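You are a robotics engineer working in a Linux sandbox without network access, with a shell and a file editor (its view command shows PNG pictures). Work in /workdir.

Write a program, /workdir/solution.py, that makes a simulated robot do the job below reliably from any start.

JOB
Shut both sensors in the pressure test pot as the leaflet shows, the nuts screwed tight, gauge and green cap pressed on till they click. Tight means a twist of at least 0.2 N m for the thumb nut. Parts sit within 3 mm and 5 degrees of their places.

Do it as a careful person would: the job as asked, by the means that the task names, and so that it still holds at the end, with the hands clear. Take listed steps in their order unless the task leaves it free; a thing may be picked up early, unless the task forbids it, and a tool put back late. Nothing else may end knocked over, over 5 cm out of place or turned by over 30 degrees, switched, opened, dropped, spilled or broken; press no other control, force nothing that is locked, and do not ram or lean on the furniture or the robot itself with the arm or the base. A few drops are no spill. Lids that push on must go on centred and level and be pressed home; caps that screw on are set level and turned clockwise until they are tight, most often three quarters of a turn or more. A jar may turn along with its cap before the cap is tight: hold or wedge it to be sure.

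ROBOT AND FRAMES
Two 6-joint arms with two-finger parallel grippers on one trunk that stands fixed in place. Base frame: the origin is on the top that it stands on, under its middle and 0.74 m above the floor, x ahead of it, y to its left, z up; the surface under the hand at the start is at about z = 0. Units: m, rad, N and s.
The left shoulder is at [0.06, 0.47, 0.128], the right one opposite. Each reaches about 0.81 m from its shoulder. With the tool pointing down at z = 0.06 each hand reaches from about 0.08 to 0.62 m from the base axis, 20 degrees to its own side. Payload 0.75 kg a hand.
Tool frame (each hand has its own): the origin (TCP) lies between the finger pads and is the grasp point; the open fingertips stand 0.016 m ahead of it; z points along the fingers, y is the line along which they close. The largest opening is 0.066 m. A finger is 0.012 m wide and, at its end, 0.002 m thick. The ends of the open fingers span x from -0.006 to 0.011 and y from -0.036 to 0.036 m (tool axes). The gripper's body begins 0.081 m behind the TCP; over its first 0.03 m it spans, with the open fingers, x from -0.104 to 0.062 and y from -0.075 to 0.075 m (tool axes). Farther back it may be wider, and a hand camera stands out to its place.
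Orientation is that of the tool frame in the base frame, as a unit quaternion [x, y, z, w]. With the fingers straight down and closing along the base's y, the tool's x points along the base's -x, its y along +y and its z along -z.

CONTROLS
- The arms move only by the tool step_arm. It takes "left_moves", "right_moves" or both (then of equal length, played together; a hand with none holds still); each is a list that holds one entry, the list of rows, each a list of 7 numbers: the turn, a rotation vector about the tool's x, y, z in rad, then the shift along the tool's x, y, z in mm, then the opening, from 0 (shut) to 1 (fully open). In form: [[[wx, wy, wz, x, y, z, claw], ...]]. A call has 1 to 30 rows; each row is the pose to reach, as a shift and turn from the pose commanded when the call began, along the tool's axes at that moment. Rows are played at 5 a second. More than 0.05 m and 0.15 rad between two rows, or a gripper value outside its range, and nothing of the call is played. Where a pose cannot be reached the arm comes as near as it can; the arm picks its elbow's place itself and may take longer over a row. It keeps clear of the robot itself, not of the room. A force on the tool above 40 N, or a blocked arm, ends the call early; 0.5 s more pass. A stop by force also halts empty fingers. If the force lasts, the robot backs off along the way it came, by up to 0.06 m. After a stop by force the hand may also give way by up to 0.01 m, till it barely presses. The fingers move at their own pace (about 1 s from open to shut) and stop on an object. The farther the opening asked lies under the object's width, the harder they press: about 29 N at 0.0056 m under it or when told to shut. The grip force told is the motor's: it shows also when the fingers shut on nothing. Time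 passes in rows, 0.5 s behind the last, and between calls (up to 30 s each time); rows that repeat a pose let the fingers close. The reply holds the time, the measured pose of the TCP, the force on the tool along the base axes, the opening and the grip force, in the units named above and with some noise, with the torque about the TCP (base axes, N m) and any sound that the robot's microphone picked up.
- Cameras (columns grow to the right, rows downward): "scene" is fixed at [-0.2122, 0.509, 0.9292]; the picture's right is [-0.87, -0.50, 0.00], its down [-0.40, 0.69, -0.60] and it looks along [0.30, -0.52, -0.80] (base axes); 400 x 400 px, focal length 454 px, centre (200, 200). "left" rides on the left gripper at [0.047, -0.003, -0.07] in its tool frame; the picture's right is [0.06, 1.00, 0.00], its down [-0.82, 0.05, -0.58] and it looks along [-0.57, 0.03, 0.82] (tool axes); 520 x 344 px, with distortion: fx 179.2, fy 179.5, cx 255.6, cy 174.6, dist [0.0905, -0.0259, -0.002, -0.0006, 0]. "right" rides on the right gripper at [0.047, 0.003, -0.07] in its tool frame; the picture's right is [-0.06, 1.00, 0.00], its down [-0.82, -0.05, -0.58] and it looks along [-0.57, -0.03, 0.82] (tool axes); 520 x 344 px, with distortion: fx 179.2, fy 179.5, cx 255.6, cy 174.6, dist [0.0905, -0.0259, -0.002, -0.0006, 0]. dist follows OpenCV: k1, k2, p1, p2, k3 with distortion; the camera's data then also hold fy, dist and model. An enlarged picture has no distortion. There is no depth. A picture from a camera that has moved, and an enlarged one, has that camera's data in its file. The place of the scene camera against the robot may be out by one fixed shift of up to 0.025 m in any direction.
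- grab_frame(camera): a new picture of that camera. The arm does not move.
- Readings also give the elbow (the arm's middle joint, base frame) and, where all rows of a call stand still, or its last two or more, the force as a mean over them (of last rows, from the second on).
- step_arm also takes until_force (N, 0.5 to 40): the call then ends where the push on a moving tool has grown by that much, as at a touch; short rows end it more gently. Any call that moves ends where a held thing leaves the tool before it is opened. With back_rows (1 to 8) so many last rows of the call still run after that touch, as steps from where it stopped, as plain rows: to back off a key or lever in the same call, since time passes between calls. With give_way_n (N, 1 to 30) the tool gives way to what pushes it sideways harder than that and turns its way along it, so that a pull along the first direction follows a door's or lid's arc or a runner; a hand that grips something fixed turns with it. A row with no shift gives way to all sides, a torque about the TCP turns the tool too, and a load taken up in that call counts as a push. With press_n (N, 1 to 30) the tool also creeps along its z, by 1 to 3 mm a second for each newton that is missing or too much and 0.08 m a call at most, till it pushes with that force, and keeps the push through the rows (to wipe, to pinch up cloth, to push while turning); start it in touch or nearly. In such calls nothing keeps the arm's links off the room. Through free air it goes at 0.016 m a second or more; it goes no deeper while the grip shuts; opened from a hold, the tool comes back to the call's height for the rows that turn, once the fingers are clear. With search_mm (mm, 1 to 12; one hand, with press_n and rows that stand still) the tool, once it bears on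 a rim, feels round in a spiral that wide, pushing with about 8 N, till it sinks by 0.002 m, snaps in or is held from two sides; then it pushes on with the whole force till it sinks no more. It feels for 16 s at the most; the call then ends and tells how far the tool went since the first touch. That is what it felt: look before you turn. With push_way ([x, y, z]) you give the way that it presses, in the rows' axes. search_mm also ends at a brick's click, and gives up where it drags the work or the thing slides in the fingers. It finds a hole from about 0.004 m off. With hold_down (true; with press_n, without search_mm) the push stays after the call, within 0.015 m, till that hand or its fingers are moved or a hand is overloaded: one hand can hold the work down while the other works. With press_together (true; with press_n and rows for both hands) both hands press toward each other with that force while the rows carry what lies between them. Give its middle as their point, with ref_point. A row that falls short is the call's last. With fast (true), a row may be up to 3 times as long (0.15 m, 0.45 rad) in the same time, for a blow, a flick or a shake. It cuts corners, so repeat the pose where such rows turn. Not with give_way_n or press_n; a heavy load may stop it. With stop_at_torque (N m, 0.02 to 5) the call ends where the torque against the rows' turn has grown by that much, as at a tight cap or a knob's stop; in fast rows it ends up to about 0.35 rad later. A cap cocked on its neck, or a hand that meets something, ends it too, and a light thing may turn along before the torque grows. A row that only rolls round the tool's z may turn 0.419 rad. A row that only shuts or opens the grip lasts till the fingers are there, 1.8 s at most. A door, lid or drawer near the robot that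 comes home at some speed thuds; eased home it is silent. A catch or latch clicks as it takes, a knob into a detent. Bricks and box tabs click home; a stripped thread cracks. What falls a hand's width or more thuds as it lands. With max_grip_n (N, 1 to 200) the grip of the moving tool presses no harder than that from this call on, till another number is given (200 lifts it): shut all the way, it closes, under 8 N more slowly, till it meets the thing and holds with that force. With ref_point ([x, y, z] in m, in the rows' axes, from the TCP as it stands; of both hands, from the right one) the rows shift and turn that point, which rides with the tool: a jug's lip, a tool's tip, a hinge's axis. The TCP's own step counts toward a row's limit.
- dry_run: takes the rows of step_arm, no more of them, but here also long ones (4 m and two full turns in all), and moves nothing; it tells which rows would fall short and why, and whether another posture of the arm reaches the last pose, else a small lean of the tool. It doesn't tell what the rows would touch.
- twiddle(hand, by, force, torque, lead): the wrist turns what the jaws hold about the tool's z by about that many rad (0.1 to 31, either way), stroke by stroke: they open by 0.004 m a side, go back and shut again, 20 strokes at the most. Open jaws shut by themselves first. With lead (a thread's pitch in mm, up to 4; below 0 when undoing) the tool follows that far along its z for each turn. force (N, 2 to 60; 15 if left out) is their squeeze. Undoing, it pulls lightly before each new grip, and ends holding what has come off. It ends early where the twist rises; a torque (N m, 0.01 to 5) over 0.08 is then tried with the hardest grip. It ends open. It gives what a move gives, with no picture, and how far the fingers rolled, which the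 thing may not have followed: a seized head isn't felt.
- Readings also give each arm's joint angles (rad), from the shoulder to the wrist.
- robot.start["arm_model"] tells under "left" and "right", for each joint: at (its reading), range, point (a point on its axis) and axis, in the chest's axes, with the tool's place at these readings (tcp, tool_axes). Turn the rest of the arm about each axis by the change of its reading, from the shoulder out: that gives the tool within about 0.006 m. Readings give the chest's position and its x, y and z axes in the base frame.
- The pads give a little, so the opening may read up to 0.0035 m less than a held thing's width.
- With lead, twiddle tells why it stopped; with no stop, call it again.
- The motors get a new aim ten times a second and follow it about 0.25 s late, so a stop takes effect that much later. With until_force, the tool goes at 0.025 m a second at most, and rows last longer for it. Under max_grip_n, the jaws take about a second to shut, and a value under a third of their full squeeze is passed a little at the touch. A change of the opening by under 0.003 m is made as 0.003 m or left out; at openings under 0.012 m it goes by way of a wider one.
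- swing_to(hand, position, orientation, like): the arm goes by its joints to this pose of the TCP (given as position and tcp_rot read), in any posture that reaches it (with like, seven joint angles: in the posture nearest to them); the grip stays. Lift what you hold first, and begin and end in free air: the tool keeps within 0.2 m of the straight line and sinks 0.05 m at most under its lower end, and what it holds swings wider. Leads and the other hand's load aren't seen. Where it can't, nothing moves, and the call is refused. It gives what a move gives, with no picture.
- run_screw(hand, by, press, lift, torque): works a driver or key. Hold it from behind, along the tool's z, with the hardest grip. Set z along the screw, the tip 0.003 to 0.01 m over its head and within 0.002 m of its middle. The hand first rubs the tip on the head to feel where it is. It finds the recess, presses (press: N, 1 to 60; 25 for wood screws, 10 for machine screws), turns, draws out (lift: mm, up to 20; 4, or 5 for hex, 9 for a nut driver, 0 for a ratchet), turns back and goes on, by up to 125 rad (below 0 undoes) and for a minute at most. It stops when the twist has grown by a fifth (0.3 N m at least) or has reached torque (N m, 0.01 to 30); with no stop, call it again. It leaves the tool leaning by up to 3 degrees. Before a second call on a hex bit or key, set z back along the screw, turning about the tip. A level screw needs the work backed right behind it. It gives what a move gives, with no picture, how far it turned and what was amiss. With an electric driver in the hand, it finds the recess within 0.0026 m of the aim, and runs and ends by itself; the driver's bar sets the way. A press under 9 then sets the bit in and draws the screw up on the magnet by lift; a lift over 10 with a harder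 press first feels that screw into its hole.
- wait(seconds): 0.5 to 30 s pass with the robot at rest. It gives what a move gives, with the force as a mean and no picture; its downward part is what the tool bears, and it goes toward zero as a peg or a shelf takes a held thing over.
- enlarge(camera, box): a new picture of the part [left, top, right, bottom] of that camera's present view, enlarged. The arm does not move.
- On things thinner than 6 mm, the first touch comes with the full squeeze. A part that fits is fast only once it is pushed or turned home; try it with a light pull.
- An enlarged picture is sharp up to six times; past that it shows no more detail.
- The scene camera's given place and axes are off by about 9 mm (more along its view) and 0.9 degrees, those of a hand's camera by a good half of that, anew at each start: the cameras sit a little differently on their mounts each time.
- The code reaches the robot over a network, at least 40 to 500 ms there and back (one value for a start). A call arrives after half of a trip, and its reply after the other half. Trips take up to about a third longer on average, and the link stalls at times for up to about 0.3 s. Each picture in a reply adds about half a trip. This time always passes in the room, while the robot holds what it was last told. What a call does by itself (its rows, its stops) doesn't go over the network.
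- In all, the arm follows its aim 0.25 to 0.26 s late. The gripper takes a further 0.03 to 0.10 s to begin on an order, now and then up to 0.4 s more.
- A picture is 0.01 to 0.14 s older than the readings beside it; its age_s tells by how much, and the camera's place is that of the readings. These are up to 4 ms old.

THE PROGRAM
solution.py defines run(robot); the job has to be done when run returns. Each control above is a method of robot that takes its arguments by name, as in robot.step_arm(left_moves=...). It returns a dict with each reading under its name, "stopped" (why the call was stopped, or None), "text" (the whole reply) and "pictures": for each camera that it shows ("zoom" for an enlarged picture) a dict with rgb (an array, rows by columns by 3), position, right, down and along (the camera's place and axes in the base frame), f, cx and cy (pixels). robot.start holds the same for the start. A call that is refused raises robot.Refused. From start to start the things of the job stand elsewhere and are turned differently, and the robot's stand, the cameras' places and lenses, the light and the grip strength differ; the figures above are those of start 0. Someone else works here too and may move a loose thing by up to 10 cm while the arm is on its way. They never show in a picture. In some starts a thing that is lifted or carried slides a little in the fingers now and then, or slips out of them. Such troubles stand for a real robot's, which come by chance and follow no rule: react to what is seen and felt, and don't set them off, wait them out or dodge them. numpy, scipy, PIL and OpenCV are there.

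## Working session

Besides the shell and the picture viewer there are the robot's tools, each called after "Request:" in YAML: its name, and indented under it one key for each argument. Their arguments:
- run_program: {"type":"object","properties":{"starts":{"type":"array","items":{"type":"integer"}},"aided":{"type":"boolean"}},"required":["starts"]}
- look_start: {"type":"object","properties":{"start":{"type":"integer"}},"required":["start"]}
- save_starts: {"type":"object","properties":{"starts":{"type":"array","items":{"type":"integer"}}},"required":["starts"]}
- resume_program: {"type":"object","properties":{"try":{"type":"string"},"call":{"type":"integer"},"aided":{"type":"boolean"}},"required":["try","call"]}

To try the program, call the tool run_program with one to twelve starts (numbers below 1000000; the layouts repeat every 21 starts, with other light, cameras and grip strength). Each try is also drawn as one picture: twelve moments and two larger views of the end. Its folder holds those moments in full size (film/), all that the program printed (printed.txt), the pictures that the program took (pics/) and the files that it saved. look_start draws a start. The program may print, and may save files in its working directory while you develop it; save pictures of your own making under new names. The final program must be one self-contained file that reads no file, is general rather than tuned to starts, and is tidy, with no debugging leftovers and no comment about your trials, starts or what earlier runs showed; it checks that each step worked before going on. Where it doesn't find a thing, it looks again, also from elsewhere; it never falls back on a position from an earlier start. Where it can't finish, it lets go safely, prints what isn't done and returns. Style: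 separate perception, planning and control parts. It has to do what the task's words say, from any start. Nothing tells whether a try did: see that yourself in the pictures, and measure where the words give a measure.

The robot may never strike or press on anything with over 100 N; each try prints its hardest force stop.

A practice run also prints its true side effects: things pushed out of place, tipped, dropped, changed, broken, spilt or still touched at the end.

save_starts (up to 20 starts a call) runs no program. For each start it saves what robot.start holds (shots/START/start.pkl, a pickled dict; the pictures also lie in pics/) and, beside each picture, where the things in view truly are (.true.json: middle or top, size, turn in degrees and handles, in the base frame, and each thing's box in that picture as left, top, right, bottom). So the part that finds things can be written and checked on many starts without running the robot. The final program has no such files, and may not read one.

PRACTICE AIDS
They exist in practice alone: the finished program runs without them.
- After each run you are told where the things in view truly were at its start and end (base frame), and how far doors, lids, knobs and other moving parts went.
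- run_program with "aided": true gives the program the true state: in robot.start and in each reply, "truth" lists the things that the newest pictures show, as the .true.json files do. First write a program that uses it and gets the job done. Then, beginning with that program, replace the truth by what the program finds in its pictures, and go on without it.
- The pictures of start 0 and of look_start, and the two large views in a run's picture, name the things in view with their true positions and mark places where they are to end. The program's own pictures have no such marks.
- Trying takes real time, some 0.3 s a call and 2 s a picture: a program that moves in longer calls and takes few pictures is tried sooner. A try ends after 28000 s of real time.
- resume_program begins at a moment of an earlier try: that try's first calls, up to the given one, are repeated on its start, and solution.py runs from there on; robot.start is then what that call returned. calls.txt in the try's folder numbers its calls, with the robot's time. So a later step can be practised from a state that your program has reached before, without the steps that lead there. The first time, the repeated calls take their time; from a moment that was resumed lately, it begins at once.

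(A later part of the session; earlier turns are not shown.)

View /workdir/v/a.png

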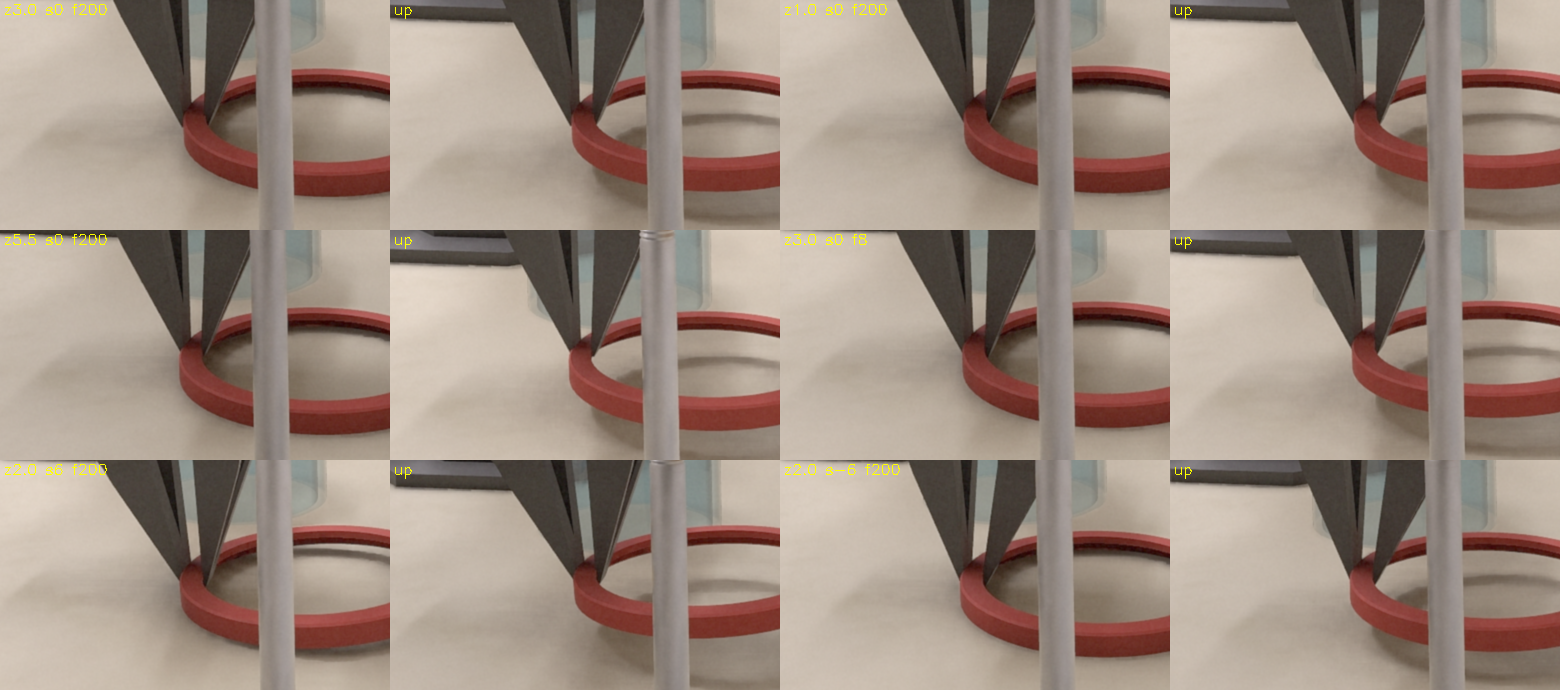

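```bash
cd /workdir; ls; wc -l src/*.py; cat src/a_geometry.py src/b_parts.py
```

```text
dev.py
dev_head.py
dev_tail.py
e10.py
e11.py
e6.py
e7.py
e8.py
e9.py
kin_005_start0.pkl
kin_005_start1.pkl
lab.py
m.sh
mk.sh
mont.py
old
pics
runs
shots
sim.py
solution.py
src
start0
t1.py
t10.py
t11.py
t12.py
t2.py
t3.py
t4.py
t5.py
t6.py
t7.py
t8.py
t9.py
v
x.py
xlib.py
  271 src/a_geometry.py
   89 src/b_parts.py
  471 src/c_perception.py
  184 src/e_planning.py
  168 src/f_control.py
  132 src/g_job.py
 1315 total
import functools
import itertools

import cv2
import numpy as np
from scipy.spatial.transform import Rotation

# ======================================================================
# Geometry. Lengths are in mm, poses are 4 x 4 matrices.
# ======================================================================

DEG = np.pi / 180
UP = np.array([0.0, 0.0, 1.0])


def pose(position=(0, 0, 0), rotation=None):
    T = np.eye(4)
    T[:3, 3] = position
    if rotation is not None:
        T[:3, :3] = rotation
    return T


def shift(x=0.0, y=0.0, z=0.0):
    return pose((x, y, z))


def turn(x=0.0, y=0.0, z=0.0):
    """The pose that only turns, by this rotation vector."""
    return pose(rotation=cv2.Rodrigues(np.array([x, y, z], float))[0])


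def inverse(T):
    return pose(-T[:3, :3].T @ T[:3, 3], T[:3, :3].T)


def apply(T, points):
    return np.asarray(points, float) @ T[:3, :3].T + T[:3, 3]


def step_pose(step):
    """The pose for a step [rotation vector, shift]."""
    return shift(*step[3:]) @ turn(*step[:3])


def step_of(T):
    return np.r_[Rotation.from_matrix(T[:3, :3]).as_rotvec(), T[:3, 3]]


def adjoint(T):
    """Carries a small step from the frame T to the frame that T is given in."""
    R, p = T[:3, :3], T[:3, 3]
    return np.block([[R, np.zeros((3, 3))], [np.cross(p, R.T).T, R]])


def unit(v):
    v = np.asarray(v, float)
    return v / np.maximum(np.linalg.norm(v, axis=-1, keepdims=True), 1e-12)


def length(v):
    return float(np.linalg.norm(v))


def wrap(angle, period=2 * np.pi):
    return (angle + period / 2) % period - period / 2


def bearing(v):
    return float(np.arctan2(v[1], v[0]))


def compass(angle):
    return np.array([np.cos(angle), np.sin(angle), 0.0])


def tilt_of(T):
    return float(np.arccos(np.clip(T[2, 2], -1, 1)))


class Round:
    """An upright cylinder, cone or tube. `skin` and `top` name how its faces look."""

    def __init__(self, skin, radius, z0, z1, at=(0, 0), top_radius=None, bore=0.0, top=None):
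        self.skin, self.top = skin, top or skin
        self.r0, self.r1 = radius, radius if top_radius is None else top_radius
        self.z0, self.z1, self.bore = z0, z1, bore
        self.at = np.array([at[0], at[1], 0.0])
        self.slope = (self.r1 - self.r0) / (z1 - z0)

    def hit(self, eye, rays):
        """How far along each ray the solid is met, and whether on its top."""
        o = eye - self.at
        dx, dy, dz = rays.T
        cap_z, cap_r = (self.z1, self.r1) if o[2] > self.z1 else (self.z0, self.r0)
        t = (cap_z - o[2]) / dz
        rho = np.hypot(o[0] + t * dx, o[1] + t * dy)
        cap = np.where((t > 0) & (rho <= cap_r) & (rho >= self.bore), t, np.inf)
        best = cap
        walls = [(self.r0 + self.slope * (o[2] - self.z0), self.slope, -1)]
        if self.bore:
            walls.append((self.bore, 0.0, 1))
        for r, k, side in walls:
            a = dx * dx + dy * dy - (k * dz) ** 2
            b = o[0] * dx + o[1] * dy - k * r * dz
            disc = b * b - a * (o[0] ** 2 + o[1] ** 2 - r * r)
            t = (-b + side * np.sqrt(np.maximum(disc, 0))) / a
            z = o[2] + t * dz
            met = (disc > 0) & (t > 0) & (z >= self.z0) & (z <= self.z1)
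            best = np.minimum(best, np.where(met, t, np.inf))
        return best, (best == cap) & (o[2] > self.z1)

    def edges(self, eye, spacing):
        """Points and tangents on the rims and on the outline seen from `eye`."""
        points, tangents = [], []
        rims = [(self.r0, self.z0), (self.r1, self.z1)] if self.z1 - self.z0 > 0.1 else [(self.r1, self.z1)]
        if self.bore:
            rims += [(self.bore, z) for _, z in rims]
        for r, z in rims:
            a = np.linspace(0, 2 * np.pi, max(10, int(2 * np.pi * r / spacing)), endpoint=False)
            points.append(np.c_[r * np.cos(a), r * np.sin(a), np.full(len(a), z)])
            tangents.append(np.c_[-np.sin(a), np.cos(a), np.zeros(len(a))])
        o = eye - self.at
        cosine = (self.r0 + self.slope * (o[2] - self.z0)) / max(np.hypot(o[0], o[1]), 1e-9)
        count = int(round((self.z1 - self.z0) / spacing))
        if abs(cosine) < 1 and count:
            s = (np.arange(count)[:, None] + 0.5) / count
            for side in (-1, 1):
                out = compass(bearing(o) + side * np.arccos(cosine))
                foot, head = out * self.r0 + UP * self.z0, out * self.r1 + UP * self.z1
                points.append(foot + s * (head - foot))
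                tangents.append(np.tile(unit(head - foot), (count, 1)))
        return np.vstack(points) + self.at, np.vstack(tangents)

    def distance(self, points):
        """How far the points are from the solid, about; below zero inside."""
        p = points - self.at
        rho = np.hypot(p[..., 0], p[..., 1])
        radial = rho - max(self.r0, self.r1)
        if self.bore:
            radial = np.maximum(radial, self.bore - rho)
        axial = np.maximum(self.z0 - p[..., 2], p[..., 2] - self.z1)
        return np.hypot(np.maximum(radial, 0), np.maximum(axial, 0)) + np.minimum(np.maximum(radial, axial), 0)


class Block:
    """A box along the axes, which may taper to `top_x` and `top_y`."""

    def __init__(self, skin, x, y, z, top=None, top_x=None, top_y=None):
        self.skin, self.top = skin, top or skin
        levels = ((x, y, z[0]), (top_x or x, top_y or y, z[1]))
        self.corners = np.array([[(xs[i], ys[j], h) for i, j in ((0, 0), (1, 0), (1, 1), (0, 1))]
                                 for xs, ys, h in levels], float)
        low, high = self.corners
        sides = unit(np.cross(np.roll(low, -1, axis=0) - low, high - low))
        self.normals = np.vstack([sides, -UP, UP])
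        self.offsets = np.r_[(sides * low).sum(axis=1), -z[0], z[1]]

    def hit(self, eye, rays):
        along = rays @ self.normals.T
        t = (self.offsets - self.normals @ eye) / along
        entries = np.where(along < 0, t, -np.inf)
        near, far = entries.max(axis=1), np.where(along < 0, np.inf, t).min(axis=1)
        return np.where((near < far) & (near > 0), near, np.inf), near == entries[:, 5]

    def edges(self, eye, spacing):
        low, high = self.corners
        starts = np.vstack([low, high, low])
        spans = np.vstack([np.roll(low, -1, axis=0), np.roll(high, -1, axis=0), high]) - starts
        counts = np.round(np.linalg.norm(spans, axis=1) / spacing).astype(int)
        which = np.repeat(np.arange(12), counts)
        share = np.concatenate([(np.arange(n) + 0.5) / max(n, 1) for n in counts])
        return starts[which] + share[:, None] * spans[which], unit(spans)[which]

    def distance(self, points):
        beyond = points @ self.normals.T - self.offsets
        return np.linalg.norm(np.maximum(beyond, 0), axis=-1) + np.minimum(beyond.max(axis=-1), 0)


class Shape:
    """A rigid body made of solids."""

    def __init__(self, *solids):
        self.solids = solids
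        self.points = np.vstack([solid.edges(np.array([1e4, 0, 0]), 8.0)[0] for solid in solids])
        self.low, self.high = self.points.min(axis=0), self.points.max(axis=0)
        self.middle = (self.low + self.high) / 2
        self.radius = np.linalg.norm(self.points - self.middle, axis=1).max() + 1

    def distance(self, points):
        return np.min([solid.distance(points) for solid in self.solids], axis=0)


@functools.lru_cache(None)
def bar(radius, span):
    return Shape(Round('robot', radius, 0, span))


def link(start, end, radius):
    """Pose and shape of a round bar between two points."""
    span = np.subtract(end, start)
    side = unit(np.cross(span, (0.36, 0.48, 0.8)))
    return pose(start, np.c_[side, np.cross(unit(span), side), unit(span)]), bar(radius, round(length(span)))


class Chain:
    """The kinematics of one arm."""

    JOINTS = [0, 1, 3, 4, 5, 6]

    def __init__(self, model, chest):
        self.home = np.array(model['at'])[self.JOINTS]
        self.limits = np.array(model['range'])[self.JOINTS]
        self.pivots = apply(chest, np.array(model['point'])[self.JOINTS] * 1000)
        self.axes = unit(np.array(model['axis'])[self.JOINTS]) @ chest[:3, :3].T
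        axes = Rotation.from_matrix(np.array(model['tool_axes']).T).as_matrix()
        self.tool = chest @ pose(np.array(model['tcp']) * 1000, axes)
        self.shoulder, self.elbow, self.wrist = self.pivots[[1, 2, 4]]

    def forward(self, q):
        """The tool's pose, its Jacobian in the tool's frame, and the joints' places."""
        R, p = np.eye(3), np.zeros(3)
        axes, pivots = np.zeros((6, 3)), np.zeros((6, 3))
        for i in range(6):
            axes[i], pivots[i] = R @ self.axes[i], R @ self.pivots[i] + p
            R = R @ cv2.Rodrigues(self.axes[i] * (q[i] - self.home[i]))[0]
            p = pivots[i] - R @ self.pivots[i]
        T = pose(p, R) @ self.tool
        R = T[:3, :3]
        return T, np.vstack([(axes @ R).T, (np.cross(axes, T[:3, 3] - pivots) @ R).T]), pivots

    def refine(self, T, q):
        """The joint angles near q that put the tool at T, or None."""
        q = np.array(q, float)
        for _ in range(12):
            reached, J, _ = self.forward(q)
            miss = step_of(inverse(reached) @ T)
            if length(miss[:3]) < 1e-5 and length(miss[3:]) < 3e-3:
                return q
            change = np.linalg.lstsq(J, miss, rcond=None)[0]
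            q += change * min(1.0, 0.6 / np.abs(change).max())
        return None

    def solve(self, T):
        """The joint angles, elbow up, that put the tool at T, or None."""
        upper, fore = length(self.elbow - self.shoulder), length(self.wrist - self.elbow)

        def posture(wrist):
            out = wrist - self.shoulder
            span = length(out)
            lift = np.arccos(np.clip((upper ** 2 + span ** 2 - fore ** 2) / (2 * upper * span), -1, 1))
            bend = np.arccos(np.clip((upper ** 2 + fore ** 2 - span ** 2) / (2 * upper * fore), -1, 1))
            return np.array([bearing(out), -np.arcsin(out[2] / span) - lift, -bend])

        wrist = apply(T @ inverse(self.tool), self.wrist)
        if length(wrist - self.shoulder) > upper + fore - 2:
            return None
        change = posture(wrist) - posture(self.wrist)
        q = self.home.copy()
        q[:3] += wrap(change[0]) * np.sign(self.axes[0, 2]), change[1], change[2]
        for joint in (4, 5):
            reached, J, _ = self.forward(q)
            axis, which = reached[:3, :3] @ J[:3, joint], 2 if joint == 4 else 0
            now, wanted = (v - axis * (v @ axis) for v in (reached[:3, which], T[:3, which]))
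            q[joint] += np.arctan2(np.cross(now, wanted) @ axis, now @ wanted)
        q = self.refine(T, q)
        return None if q is None else wrap(q)

    def margin(self, q):
        """How far the nearest joint is from its limit."""
        return float(np.minimum(q - self.limits[:, 0], self.limits[:, 1] - q).min())


# ======================================================================
# The parts and the robot: their sizes and looks.
# ======================================================================

HANDS = ('left', 'right')
OPEN = 66.0
FINGERTIP = np.array([3.5, 0.0, 14.56])

# How a face stands out: by its lightness, its red against green and its blue against green (all as
# logarithms), and how much a step in lightness of either sign counts as well.
SKINS = {
    'ground': (0, 0, 0, 0), 'robot': (-1, 0, 0, 0), 'black': (-1, 0, 0, 0), 'hole': (-1, 0, 0, 0),
    'white': (1, 0, 0, 0), 'red': (0, 1, 0, 0), 'green': (0, -1, -0.5, 0), 'blue': (0, -0.7, 0.7, 0),
    'yellow': (0, 0, -1, 0), 'yellow top': (1, 0, -1, 0), 'brass': (0, 0.3, -1, 0), 'wood': (0, 1, -0.5, 0),
    'steel': (0, 0, 1.5, 0.6), 'steel top': (0, 0, 1.5, 0.6), 'glass': (0, -3, 1, 0.2),
}
SKIN_NUMBER = {skin: number for number, skin in enumerate(SKINS)}
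SKIN_WEIGHTS = np.array(list(SKINS.values()), float)

RODS = [62 * compass(angle * DEG) for angle in (90, 210, 330)]
ROD_TOP = 130.0
INLET = np.array([0.0, -91.1, 0.0])
INLET_TOP = 35.2
SLOT = 10.05

SHAPES = {
    'base': Shape(
        Round('steel', 74, 1, 13.3), Round('steel', 74, 13.3, 14, top_radius=73.3, top='steel top'),
        Round('steel', 44.5, 14, 24), Round('steel', 44.5, 24, 26, top_radius=42.5, top='steel top'),
        Block('steel', (-13.5, 13.5), (-103.7, -70), (0, 14.1), top='steel top'),
        Round('brass', 6.5, 14.1, 24.1, INLET), Round('brass', 3.7, 24.1, INLET_TOP - 0.7, INLET),
        Round('brass', 3.7, INLET_TOP - 0.7, INLET_TOP, INLET, top_radius=3),
        *[Round('steel', 3, 14, ROD_TOP - 3, rod) for rod in RODS],
        *[Round('steel', 2.5, ROD_TOP - 3, ROD_TOP, rod, top_radius=2) for rod in RODS]),
    'lower seal': Shape(Round('black', 52.5, 0, 6, bore=45.5)),
    'upper seal': Shape(Round('red', 54, 5.7, 8, bore=45.4), Round('red', 54, 0, 5.7, bore=50.5)),
    'cradle': Shape(
        Block('yellow', (-37, 37), (-21, 21), (0, 5)),
        *[Block('yellow', (-37, 37), y, (5, 20), top='yellow top') for y in ((-21, -16.5), (-3.6, 3.6), (16.5, 21))],
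        *[Block('yellow', x, (-21, 21), (5, 20), top='yellow top') for x in ((-37, -34.6), (34.6, 37))]),
    'sensor': Shape(Block('black', (-32.5, 32.5), (-6.15, 6.15), (0, 29.7)), Round('steel', 4.1, 29.7, 68)),
    'barrel': Shape(Round('glass', 50, 0, 90, bore=45.3)),
    'lid': Shape(
        Round('blue', 72, 6, 12.2), Round('blue', 72, 12.2, 13.2, top_radius=71),
        Round('brass', 10.9, 13.2, 34.7), Round('brass', 10.9, 34.7, 35, top_radius=10.6),
        Round('hole', 4.3, 35, 35.02), *[Round('hole', 3.55, 13.2, 13.22, rod) for rod in RODS]),
    'nut': Shape(Round('brass', 7.5, 0, 5), Round('brass', 12.37, 5, 14), Round('brass', 12.37, 14, 15, top_radius=11.3)),
    'gauge': Shape(Round('black', 24.9, 19, 42.3), Round('black', 24.9, 42.3, 43, top_radius=24.2),
                   Round('white', 22.85, 43, 43.02)),
    'cap': Shape(Round('green', 7, 0, 14)),
    'holder': Shape(Block('wood', (-75, 75), (-34, 34), (0, 16))),
    'leaflet': Shape(Block('white', (-210, 210), (-97, 97), (0, 265), top_y=(34, 42))),
}

MAST = [(np.eye(4), Shape(Round('robot', 52, 0, 62), Round('robot', 35, 62, 106))),
        link((-3, 0, 100), (-195, 0, 710), 23)]


def across(side, opening, inner, outer):
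    return tuple(sorted((side * (opening / 2 + inner), side * (opening / 2 + outer))))


def finger(side, opening, spare=0.0):
    """One finger in the tool's frame; `spare` makes it that much stouter."""
    return Block('robot', (-23.3 - spare, 20 + spare), across(side, opening, 6 - spare, 28.8 + spare),
                 (-45, 14.56 + spare), top_x=(-1.46 - spare, 8.54 + spare),
                 top_y=across(side, opening, -0.1 - spare, 1.56 + spare))


@functools.lru_cache(None)
def gripper(opening):
    """The fingers, and the rest of the hand with its cameras, for an opening in whole mm."""
    return Shape(finger(1, opening, 0.4), finger(-1, opening, 0.4)), Shape(
        *[Block('robot', (-25, 27), across(side, opening, 4, 30), (-73, -40)) for side in (1, -1)],
        Block('robot', (-19, 19), (-75, 75), (-102, -72)),
        Block('robot', (-43, -19), (-13, 13), (-135, -85)),
        Block('robot', (-110, -58), (-26, 26), (-145, -88)),
        Block('robot', (19, 63), (-12, 12), (-97, -76)),
        Round('robot', 42, -225, -102))


def kind_of(name):
    return name.rstrip(' 123')


def other_than(hand):
    return HANDS[1 - HANDS.index(hand)]
```

```bash
cd /workdir; cat src/c_perception.py
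```

```text
# ======================================================================
# Perception: one joint estimate of the parts' poses and of the arms' and
# cameras' own errors, corrected by fitting outlines to pictures.
# ======================================================================

def spread(rotation, position):
    """Six standard deviations from degrees and mm, each given as one number or three."""
    return np.r_[np.ones(3) * rotation * DEG, np.ones(3) * position]


def read_pose(reading, hand):
    return pose(np.array(reading[hand + '_position']) * 1000,
                Rotation.from_quat(reading[hand + '_tcp_rot']).as_matrix())


def picture_pose(picture):
    axes = np.c_[picture['right'], picture['down'], picture['along']]
    return pose(np.array(picture['position']) * 1000, Rotation.from_matrix(axes).as_matrix())


class Belief:
    """A Kalman filter over a tree of frames: hands, cameras and parts."""

    JOINT_DOUBT = np.r_[np.full(6, 2.5 * DEG), np.array([0.0, 0.5, 0.5, 0.3, 0.5, 0.0]) * DEG + 1e-6]
    SLACK = spread(0.1, 0.4)
    MOUNT_DOUBT = {'scene': spread(1.0, 15), 'left': spread(0.7, 6), 'right': spread(0.7, 6)}

    def __init__(self, start):
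        self.mean, self.slots, self.parents, self.cov = {}, {}, {}, np.zeros((0, 0))
        self.chains, self.joints, self.mounts, self.openings = {}, {}, {}, {}
        self.parts, self.cache = {}, {}
        chest = pose(np.array(start['chest position']) * 1000,
                     Rotation.from_matrix(np.array(start['chest axes']).T).as_matrix())
        for hand in HANDS:
            self.chains[hand] = Chain(start['arm_model'][hand], chest)
            self.enter(hand + ' joints', np.zeros(12), self.JOINT_DOUBT)
            self.enter(hand, np.eye(4), self.SLACK)
            self.joints[hand] = self.chains[hand].home
        self.sense(start)
        for camera, doubt in self.MOUNT_DOUBT.items():
            mount = picture_pose(start['pictures'][camera])
            if camera in HANDS:
                mount = inverse(self.chains[camera].forward(self.joints[camera])[0]) @ mount
            self.mounts[camera] = mount
            self.enter(camera + ' camera', mount, doubt, camera if camera in HANDS else None)

    def enter(self, name, mean, doubt, parent=None):
        """Sets a frame anew, independent of all else."""
        if name not in self.slots:
            self.slots[name] = slice(len(self.cov), len(self.cov) + len(doubt))
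            self.cov = np.pad(self.cov, (0, len(doubt)))
        slot = self.slots[name]
        self.cov[slot, :] = self.cov[:, slot] = 0
        self.cov[slot, slot] = np.diag(doubt ** 2)
        self.mean[name], self.parents[name] = mean, parent

    def put(self, name, T, doubt, parent=None):
        self.enter(name, T, doubt, parent)
        self.parts[name] = SHAPES[kind_of(name)]

    def loosen(self, name, doubt):
        slot = self.slots[name]
        self.cov[slot, slot] += np.diag(doubt ** 2)

    def attach(self, name, parent):
        """From now on the part moves with another frame; it stays where it is."""
        self.mean[name], rows = self.relative(parent, name)
        self.parents[name] = parent
        slot = self.slots[name]
        self.cov[slot, :] = rows @ self.cov
        self.cov[:, slot] = self.cov @ rows.T

    def sense(self, reading):
        """Takes in the arms' readings."""
        for hand in HANDS:
            q = np.array(reading[hand + '_joint angles'])[Chain.JOINTS]
            T, J, _ = self.chains[hand].forward(q)
            weights = np.r_[np.full(3, 1 / 6e-4), np.full(3, 1 / 0.04)]
            miss = step_of(inverse(T) @ read_pose(reading, hand))
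            rows = np.vstack([J * weights[:, None], np.eye(6) / 4e-4])
            self.move_joints(hand, q + np.linalg.lstsq(rows, np.r_[miss * weights, np.zeros(6)], rcond=None)[0])
            self.openings[hand] = reading[hand + '_gripper_width'] * 1000

    def move_joints(self, hand, q):
        """What the arm's error had beyond its model fades as the arm moves on."""
        kept = np.exp(-length(q - self.joints[hand]) / 0.5)
        slot = self.slots[hand]
        self.joints[hand] = q
        self.mean[hand] = step_pose(kept * step_of(self.mean[hand]))
        self.cov[slot, :] *= kept
        self.cov[:, slot] *= kept
        self.cov[slot, slot] += np.diag((1 - kept ** 2) * self.SLACK ** 2)

    def arm(self, hand, q):
        """The tool's true pose at the readings q, its Jacobian by the arm's errors, and the joints' places."""
        errors = self.mean[hand + ' joints']
        key = q.tobytes() + errors.tobytes()
        if self.cache.get(hand, (None,))[0] != key:
            T, J, _ = self.chains[hand].forward(q)
            levers = -T[2, :3] @ J[3:] / 400
            T, J, pivots = self.chains[hand].forward(q + errors[:6] + errors[6:] * levers)
            self.cache[hand] = key, (T, np.c_[J, J * levers], pivots)
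        return self.cache[hand][1]

    def joints_for(self, hand, T, near=None):
        """The readings at which the tool is truly at T, or None."""
        chain = self.chains[hand]
        q = chain.solve(T) if near is None else near
        for _ in range(3):
            if q is not None:
                q = chain.refine(chain.forward(q)[0] @ inverse(self.tool_at(hand, q)) @ T, q)
        return q

    def tool_at(self, hand, q):
        return self.arm(hand, q)[0] @ self.mean[hand]

    def where(self, name):
        if name in HANDS:
            return self.tool_at(name, self.joints[name])
        return np.eye(4) if name is None else self.where(self.parents[name]) @ self.mean[name]

    def jacobian(self, name):
        """How the frame steps, in its own axes, with each entry of the state."""
        J = np.zeros((6, len(self.cov)))
        if name is not None:
            if name in HANDS:
                J[:, self.slots[name + ' joints']] = self.arm(name, self.joints[name])[1]
            else:
                J = self.jacobian(self.parents[name])
            J = adjoint(inverse(self.mean[name])) @ J
            J[:, self.slots[name]] += np.eye(6)
        return J

    def between(self, base, name):
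        return inverse(self.where(base)) @ self.where(name)

    def relative(self, base, name):
        T = self.between(base, name)
        return T, self.jacobian(name) - adjoint(inverse(T)) @ self.jacobian(base)

    def doubt(self, base, name):
        """The standard deviations of one frame against another."""
        J = self.relative(base, name)[1]
        return np.sqrt(np.diag(J @ self.cov @ J.T))

    def corrected(self, mean, change):
        self.mean = {name: value + change[self.slots[name]] if value.ndim == 1
                     else value @ step_pose(change[self.slots[name]]) for name, value in mean.items()}

    def learn(self, J, miss, doubt):
        """Takes in that J times the state's error is `miss`, give or take `doubt`."""
        gain = self.cov @ J.T @ np.linalg.inv(J @ self.cov @ J.T + np.diag(doubt ** 2))
        self.corrected(self.mean, gain @ miss)
        self.cov -= gain @ J @ self.cov
        self.cov = (self.cov + self.cov.T) / 2

    def limbs(self, hand, q):
        """Poses and shapes of an arm, without its gripper."""
        pivots = self.arm(hand, q)[2]
        shoulder, elbow, wrist = pivots[[1, 2, 4]]
        return [link(shoulder * (1, 1, 0), shoulder + 35 * UP, 62), link(shoulder, elbow, 48), link(elbow, wrist, 36)]

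    def arm_bodies(self, hand):
        T = self.where(hand)
        return [(T, shape) for shape in gripper(round(self.openings[hand]))] + self.limbs(hand, self.joints[hand])

    def carried_by(self, frame):
        return [name for name in self.parts if self.parents[name] == frame]

    def blockers(self):
        """Poses and shapes of all that may hide a part from a camera."""
        bodies = [(self.where(name), shape) for name, shape in self.parts.items()] + MAST
        return bodies + [body for hand in HANDS for body in self.arm_bodies(hand)]


class View:
    """An undistorted picture, made ready for finding edges."""

    def __init__(self, belief, camera, picture):
        self.camera, self.frame = camera, camera + ' camera'
        self.f, self.centre = picture['f'], np.array([picture['cx'], picture['cy']]) - 0.5
        self.size = np.array(picture['rgb'].shape[1::-1])
        self.colour = cv2.GaussianBlur(picture['rgb'].astype(np.float32), (0, 0), 0.7)
        logs = np.log(self.colour + 12)
        self.tone = np.dstack([logs.mean(axis=2), logs[..., 0] - logs[..., 1], logs[..., 2] - logs[..., 1]])
        if camera in HANDS:
            tool = picture_pose(picture) @ inverse(belief.mounts[camera])
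            q = belief.chains[camera].refine(tool, belief.joints[camera])
            belief.move_joints(camera, belief.joints[camera] if q is None else q)
        self.joints, self.openings = dict(belief.joints), dict(belief.openings)

    def pixels(self, points):
        return points[..., :2] / np.maximum(points[..., 2:], 1e-3) * self.f + self.centre

    def rays(self, pixels):
        return np.c_[(pixels - self.centre) / self.f, np.ones(len(pixels))]

    def holds(self, pixels, border=3):
        return np.all((pixels > border) & (pixels < self.size - 1 - border), axis=-1)


def sample(image, pixels):
    pixels = pixels.astype(np.float32)
    return cv2.remap(image, pixels[..., 0], pixels[..., 1], cv2.INTER_LINEAR, borderMode=cv2.BORDER_REPLICATE)


def cast(bodies, camera, rays):
    """For each ray of the camera: the depth, the skin and the solid that it meets first."""
    depth, skin, met = np.full(len(rays), np.inf), np.zeros(len(rays), int), np.zeros(len(rays), np.int64)
    directions = unit(rays)
    for T, shape in bodies:
        A = inverse(T) @ camera
        eye, middle = A[:3, 3], A[:3, :3].T @ (shape.middle - A[:3, 3])
        ahead = np.maximum(directions @ middle, 0)
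        near = np.nonzero(middle @ middle - ahead ** 2 < shape.radius ** 2)[0]
        if not len(near):
            continue
        local = rays[near] @ A[:3, :3].T
        for solid in shape.solids:
            with np.errstate(divide='ignore', invalid='ignore'):
                t, on_top = solid.hit(eye, local)
            first = t < depth[near]
            which = near[first]
            depth[which], met[which] = t[first], id(solid)
            skin[which] = np.where(on_top[first], SKIN_NUMBER[solid.top], SKIN_NUMBER[solid.skin])
    return depth, skin, met


class Outline:
    """The points of a shape at which the view should show an edge, and the contrast due there."""

    SPACING = 6.0

    def __init__(self, view, camera, T, shape, bodies):
        self.view = view
        A = inverse(camera) @ T
        eye = inverse(A)[:3, 3]
        spacing = self.SPACING * max(length(eye - shape.middle), 60) / view.f
        edges = [solid.edges(eye, min(spacing, shape.radius / 4)) for solid in shape.solids]
        owners = np.concatenate([np.full(len(e[0]), id(solid), np.int64) for e, solid in zip(edges, shape.solids)])
        self.points, self.tangents = (np.vstack(column) for column in zip(*edges))
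        self.weights = np.zeros((len(self.points), 4))
        self.project(A)
        owners = owners[self.keep((self.local[:, 2] > 15) & view.holds(self.pixels))]
        count = len(owners)
        sides = np.vstack([self.pixels - 0.25 * self.normals, self.pixels + 0.25 * self.normals])
        depth, skin, met = (column.reshape(2, count) for column in cast(bodies, camera, view.rays(sides)))
        before, after = SKIN_WEIGHTS[skin]
        self.weights = np.c_[after[:, :3] - before[:, :3], np.maximum(before[:, 3], after[:, 3])]
        own = met == owners
        self.outward = own[0] * 1.0 - own[1]
        stepped = (skin[0] != skin[1]) | ((np.minimum(depth, 1e6).max(axis=0) > self.local[:, 2] + 8)
                                          & (self.weights[:, 3] > 0.5))
        kept = own.any(axis=0) & stepped & (depth.min(axis=0) > self.local[:, 2] - 3.2) & self.weights.any(axis=1)
        self.outward = self.outward[self.keep(kept)]

    def __len__(self):
        return len(self.points)

    def keep(self, which):
        for name in ('points', 'tangents', 'weights', 'local', 'pixels', 'normals'):
            setattr(self, name, getattr(self, name)[which])
        return which

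    def project(self, A):
        """Sees the points with the shape at A in the camera's frame."""
        self.A, self.local = A, apply(A, self.points)
        self.pixels = self.view.pixels(self.local)
        along = unit(self.view.pixels(apply(A, self.points + 0.01 * self.tangents)) - self.pixels)
        self.normals = np.c_[-along[:, 1], along[:, 0]]

    def slopes(self, directions):
        """How far the pixels move along these directions with a step of the shape."""
        z = self.local[:, 2:]
        g = np.c_[directions, -(directions * self.local[:, :2]).sum(axis=1, keepdims=True) / z] * self.view.f / z
        g = g @ self.A[:3, :3]
        return np.c_[np.cross(self.points, g), g]

    def contrast(self, steps):
        return np.einsum('ntc,nc->nt', steps, self.weights[:, :3]) + np.abs(steps[..., 0]) * self.weights[:, 3:]

    def best_shift(self, cov):
        """The likeliest shift in the picture, of those that the covariance allows."""
        reach = 3.5 * np.sqrt(np.diag(cov)) + 1
        pitch = max(1.0, reach.max() / 20)
        shifts = np.stack(np.meshgrid(*[np.arange(-r, r + pitch, pitch) for r in reach]), axis=-1).reshape(-1, 2)
        tone = cv2.GaussianBlur(self.view.tone, (0, 0), 0.7 * pitch)
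        pixels, across = self.pixels[:, None] + shifts, 1.2 * pitch * self.normals[:, None]
        votes = np.clip(self.contrast(sample(tone, pixels + across) - sample(tone, pixels - across)), -0.1, 0.3)
        unlikely = np.einsum('ni,ij,nj->n', shifts, np.linalg.inv(cov + np.eye(2)), shifts)
        return shifts[np.argmax(votes.mean(axis=0) - 0.002 * unlikely)]

    def offsets(self, reach):
        """How far along its normal each point has its edge, and whether it has one."""
        t = np.arange(-np.ceil(reach) - 1.5, np.ceil(reach) + 1.6, 0.5)
        line = self.pixels[:, None] + t[:, None] * self.normals[:, None]
        along = (self.normals[:, ::-1] * (1, -1))[:, None]
        tone, colour = (sum(sample(image, line + k * along) for k in (-1, 0, 1)) / 3
                        for image in (self.view.tone, self.view.colour))
        t, rows = t[2:-2], np.arange(len(self))
        contrast = self.contrast(tone[:, 4:] - tone[:, :-4])
        slope = np.linalg.norm(colour[:, 3:-1] - colour[:, 1:-3], axis=2)
        rough = np.argmax(contrast * np.exp(-0.5 * (t / reach) ** 2), axis=1)
        peak = np.clip(np.argmax(slope * (np.abs(np.arange(len(t)) - rough[:, None]) <= 2), axis=1), 1, len(t) - 2)
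        a, b, c = (slope[rows, peak + k] for k in (-1, 0, 1))
        offsets = t[peak] + 0.25 * np.clip((a - c) / np.minimum(a - 2 * b + c, -1e-6), -2, 2)
        return offsets, (contrast[rows, rough] > 0.06) & (b > 1.5) & (b >= a) & (b >= c)


class Fit:
    """Fits a shape to a view. The belief changes only with accept()."""

    FLOOR = np.diag(spread(0.08, 0.08) ** 2)

    def __init__(self, belief, view, name, shape=None):
        self.belief, self.view, self.name = belief, view, name
        self.shape = shape or belief.parts[name]
        self.share, self.count, self.surprise = 0.0, 0, 0.0
        self.mean = belief.mean
        J = belief.relative(view.frame, name)[1]
        self.prior = J @ belief.cov @ J.T + np.diag(spread(1e-3, 1e-3) ** 2)
        self.gain = belief.cov @ J.T @ np.linalg.inv(self.prior)
        self.step = np.zeros(6)
        self.run()
        belief.mean = self.mean

    def trace(self):
        belief = self.belief
        T = belief.where(self.name)
        bodies = belief.blockers() if self.name in belief.parts else [(T, self.shape)]
        return Outline(self.view, belief.where(self.view.frame), T, self.shape, bodies)

    def take(self, step):
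        self.step = step
        self.belief.corrected(self.mean, self.gain @ step)
        return self.belief.between(self.view.frame, self.name)

    def run(self):
        outline = self.trace()
        if len(outline) < 8:
            return
        flow = np.array([outline.slopes(np.tile(axis, (len(outline), 1))).mean(axis=0) for axis in np.eye(2)])
        cov, rest = flow @ self.prior @ flow.T, self.prior
        if np.trace(cov) > 1.5:
            gain = self.prior @ flow.T @ np.linalg.inv(cov + np.eye(2) * max(0.5, np.trace(cov) / 400))
            self.take(gain @ outline.best_shift(cov))
            rest = self.prior - gain @ flow @ self.prior
            outline = self.trace()
        if len(outline) < 8:
            return
        G = outline.slopes(outline.normals)
        reach = np.clip(2.5 * np.sqrt(np.einsum('ni,ij,nj->n', G, rest, G).mean()), 3, 16)
        while reach > 2:
            outline.project(self.take(self.improve(outline, reach)))
            reach *= 0.65
        outline = self.trace()
        self.count = len(outline)
        if self.count < 8:
            return
        for _ in range(2):
            outline.project(self.take(self.improve(outline, 2.0)))
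        self.outline = outline
        self.share = float(np.mean(self.agreeing))
        self.surprise = float(self.softened()[0] @ np.linalg.solve(self.prior, self.softened()[0]))

    def improve(self, outline, reach):
        """One robust least-squares step. The seventh unknown is how much larger than life edges look."""
        offsets, found = outline.offsets(reach)
        G = np.c_[outline.slopes(outline.normals), outline.outward]
        target = offsets + G[:, :6] @ self.step
        swell = np.hypot(0.15, 0.08 * self.view.f / outline.local[:, 2].mean())
        prior = np.pad(np.linalg.inv(self.prior), (0, 1))
        x, scale = np.r_[self.step, 0.0], reach / 2.5
        for _ in range(6):
            weights = found / (1 + ((target - G @ x) / scale) ** 2) ** 2 / (0.75 * scale) ** 2
            H, b = G.T @ (G * weights[:, None]), G.T @ (weights * target)
            H[6, 6] += 1 / swell ** 2
            x = np.linalg.solve(H + prior, b)
        self.information = H[:6, :6] - np.outer(H[:6, 6], H[6, :6]) / H[6, 6]
        self.pull = b[:6] - H[:6, 6] * b[6] / H[6, 6]
        self.agreeing = found & (np.abs(target - G @ x) < max(0.8, 3 * swell))
        return x[:6]

    def softened(self):
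        """The step and its covariance, allowing for a model that is not quite exact."""
        soften = np.linalg.inv(np.eye(6) + self.information @ self.FLOOR)
        cov = np.linalg.inv(np.linalg.inv(self.prior) + soften @ self.information)
        return cov @ soften @ self.pull, cov

    def accept(self):
        step, cov = self.softened()
        self.take(step)
        belief = self.belief
        belief.cov -= self.gain @ (self.prior - cov) @ self.gain.T
        belief.cov = (belief.cov + belief.cov.T) / 2


class Eyes:
    """Takes pictures and keeps the belief true to them."""

    SHARES = {'base': 0.4, 'gauge': 0.35, 'holder': 0.4, 'sensor': 0.45, 'leaflet': 0.4}

    def __init__(self, robot, belief):
        self.robot, self.belief = robot, belief
        self.lenses = robot.start['pictures']

    def box(self, camera, points):
        """The part of the camera's picture that shows these points."""
        lens = self.lenses[camera]
        size = np.array(lens['rgb'].shape[1::-1], float)
        local = apply(inverse(self.belief.where(camera + ' camera')), points)
        xy = local[:, :2] / np.maximum(local[:, 2:], 10)
        k1, k2 = lens.get('dist', (0, 0))[:2]
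        r2 = np.minimum((xy ** 2).sum(axis=1, keepdims=True), 2.0)
        pixels = np.clip(xy * (1 + k1 * r2 + k2 * r2 ** 2) * lens['f'] + (lens['cx'], lens['cy']), 0, size)
        low, high = pixels.min(axis=0), pixels.max(axis=0)
        half = size / 2 * np.clip(((high - low + 16) / size).max(), 1 / 5, 1)
        middle = np.clip((low + high) / 2, half, size - half)
        return np.round(np.r_[middle - half, middle + half]).astype(int).tolist()

    def view(self, camera, points=None):
        """A picture of these points, or of all that the camera sees."""
        box = [0, 0, *self.lenses[camera]['rgb'].shape[1::-1]] if points is None else self.box(camera, points)
        return View(self.belief, camera, self.robot.enlarge(camera=camera, box=box)['pictures']['zoom'])

    def good(self, fit):
        return fit.count >= 12 and fit.share >= self.SHARES.get(kind_of(fit.name), 0.55) and fit.surprise < 30

    def confirm(self, view, name):
        """Whether the view shows the part where it is believed to be; if so, that is learnt from."""
        fit = Fit(self.belief, view, name)
        if self.good(fit):
            fit.accept()
        return self.good(fit)

    def follow(self, view, name, doubt):
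        """As confirm, but the part may have moved by `doubt`."""
        if self.confirm(view, name):
            return True
        cov = self.belief.cov.copy()
        self.belief.loosen(name, doubt)
        if self.confirm(view, name):
            return True
        self.belief.cov = cov
        return False

    def look(self, camera, *names):
        """Takes a picture of these parts and tells which parts it shows."""
        belief = self.belief
        view = self.view(camera, np.vstack([apply(belief.where(name), belief.parts[name].points) for name in names]))
        seen = set()
        for name in sorted(belief.parts, key=lambda name: name not in names):
            if name not in names:
                found = name != 'leaflet' and self.confirm(view, name)
            else:
                found = self.follow(view, name, spread(5, 4) if belief.parents[name] else spread((0, 0, 6), (6, 6, 0)))
            if found:
                seen.add(name)
        return seen

    def measure_fingers(self, hand):
        """Learns how the camera sits on the hand from where it sees the fingers."""
        opening = self.belief.openings[hand]
        shape = Shape(finger(1, opening), finger(-1, opening))
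        view = self.view(hand, apply(self.belief.where(hand), shape.points[shape.points[:, 2] > -20]))
        for _ in range(2):
            fit = Fit(self.belief, view, hand, shape)
            if fit.share > 0.35:
                fit.accept()
```

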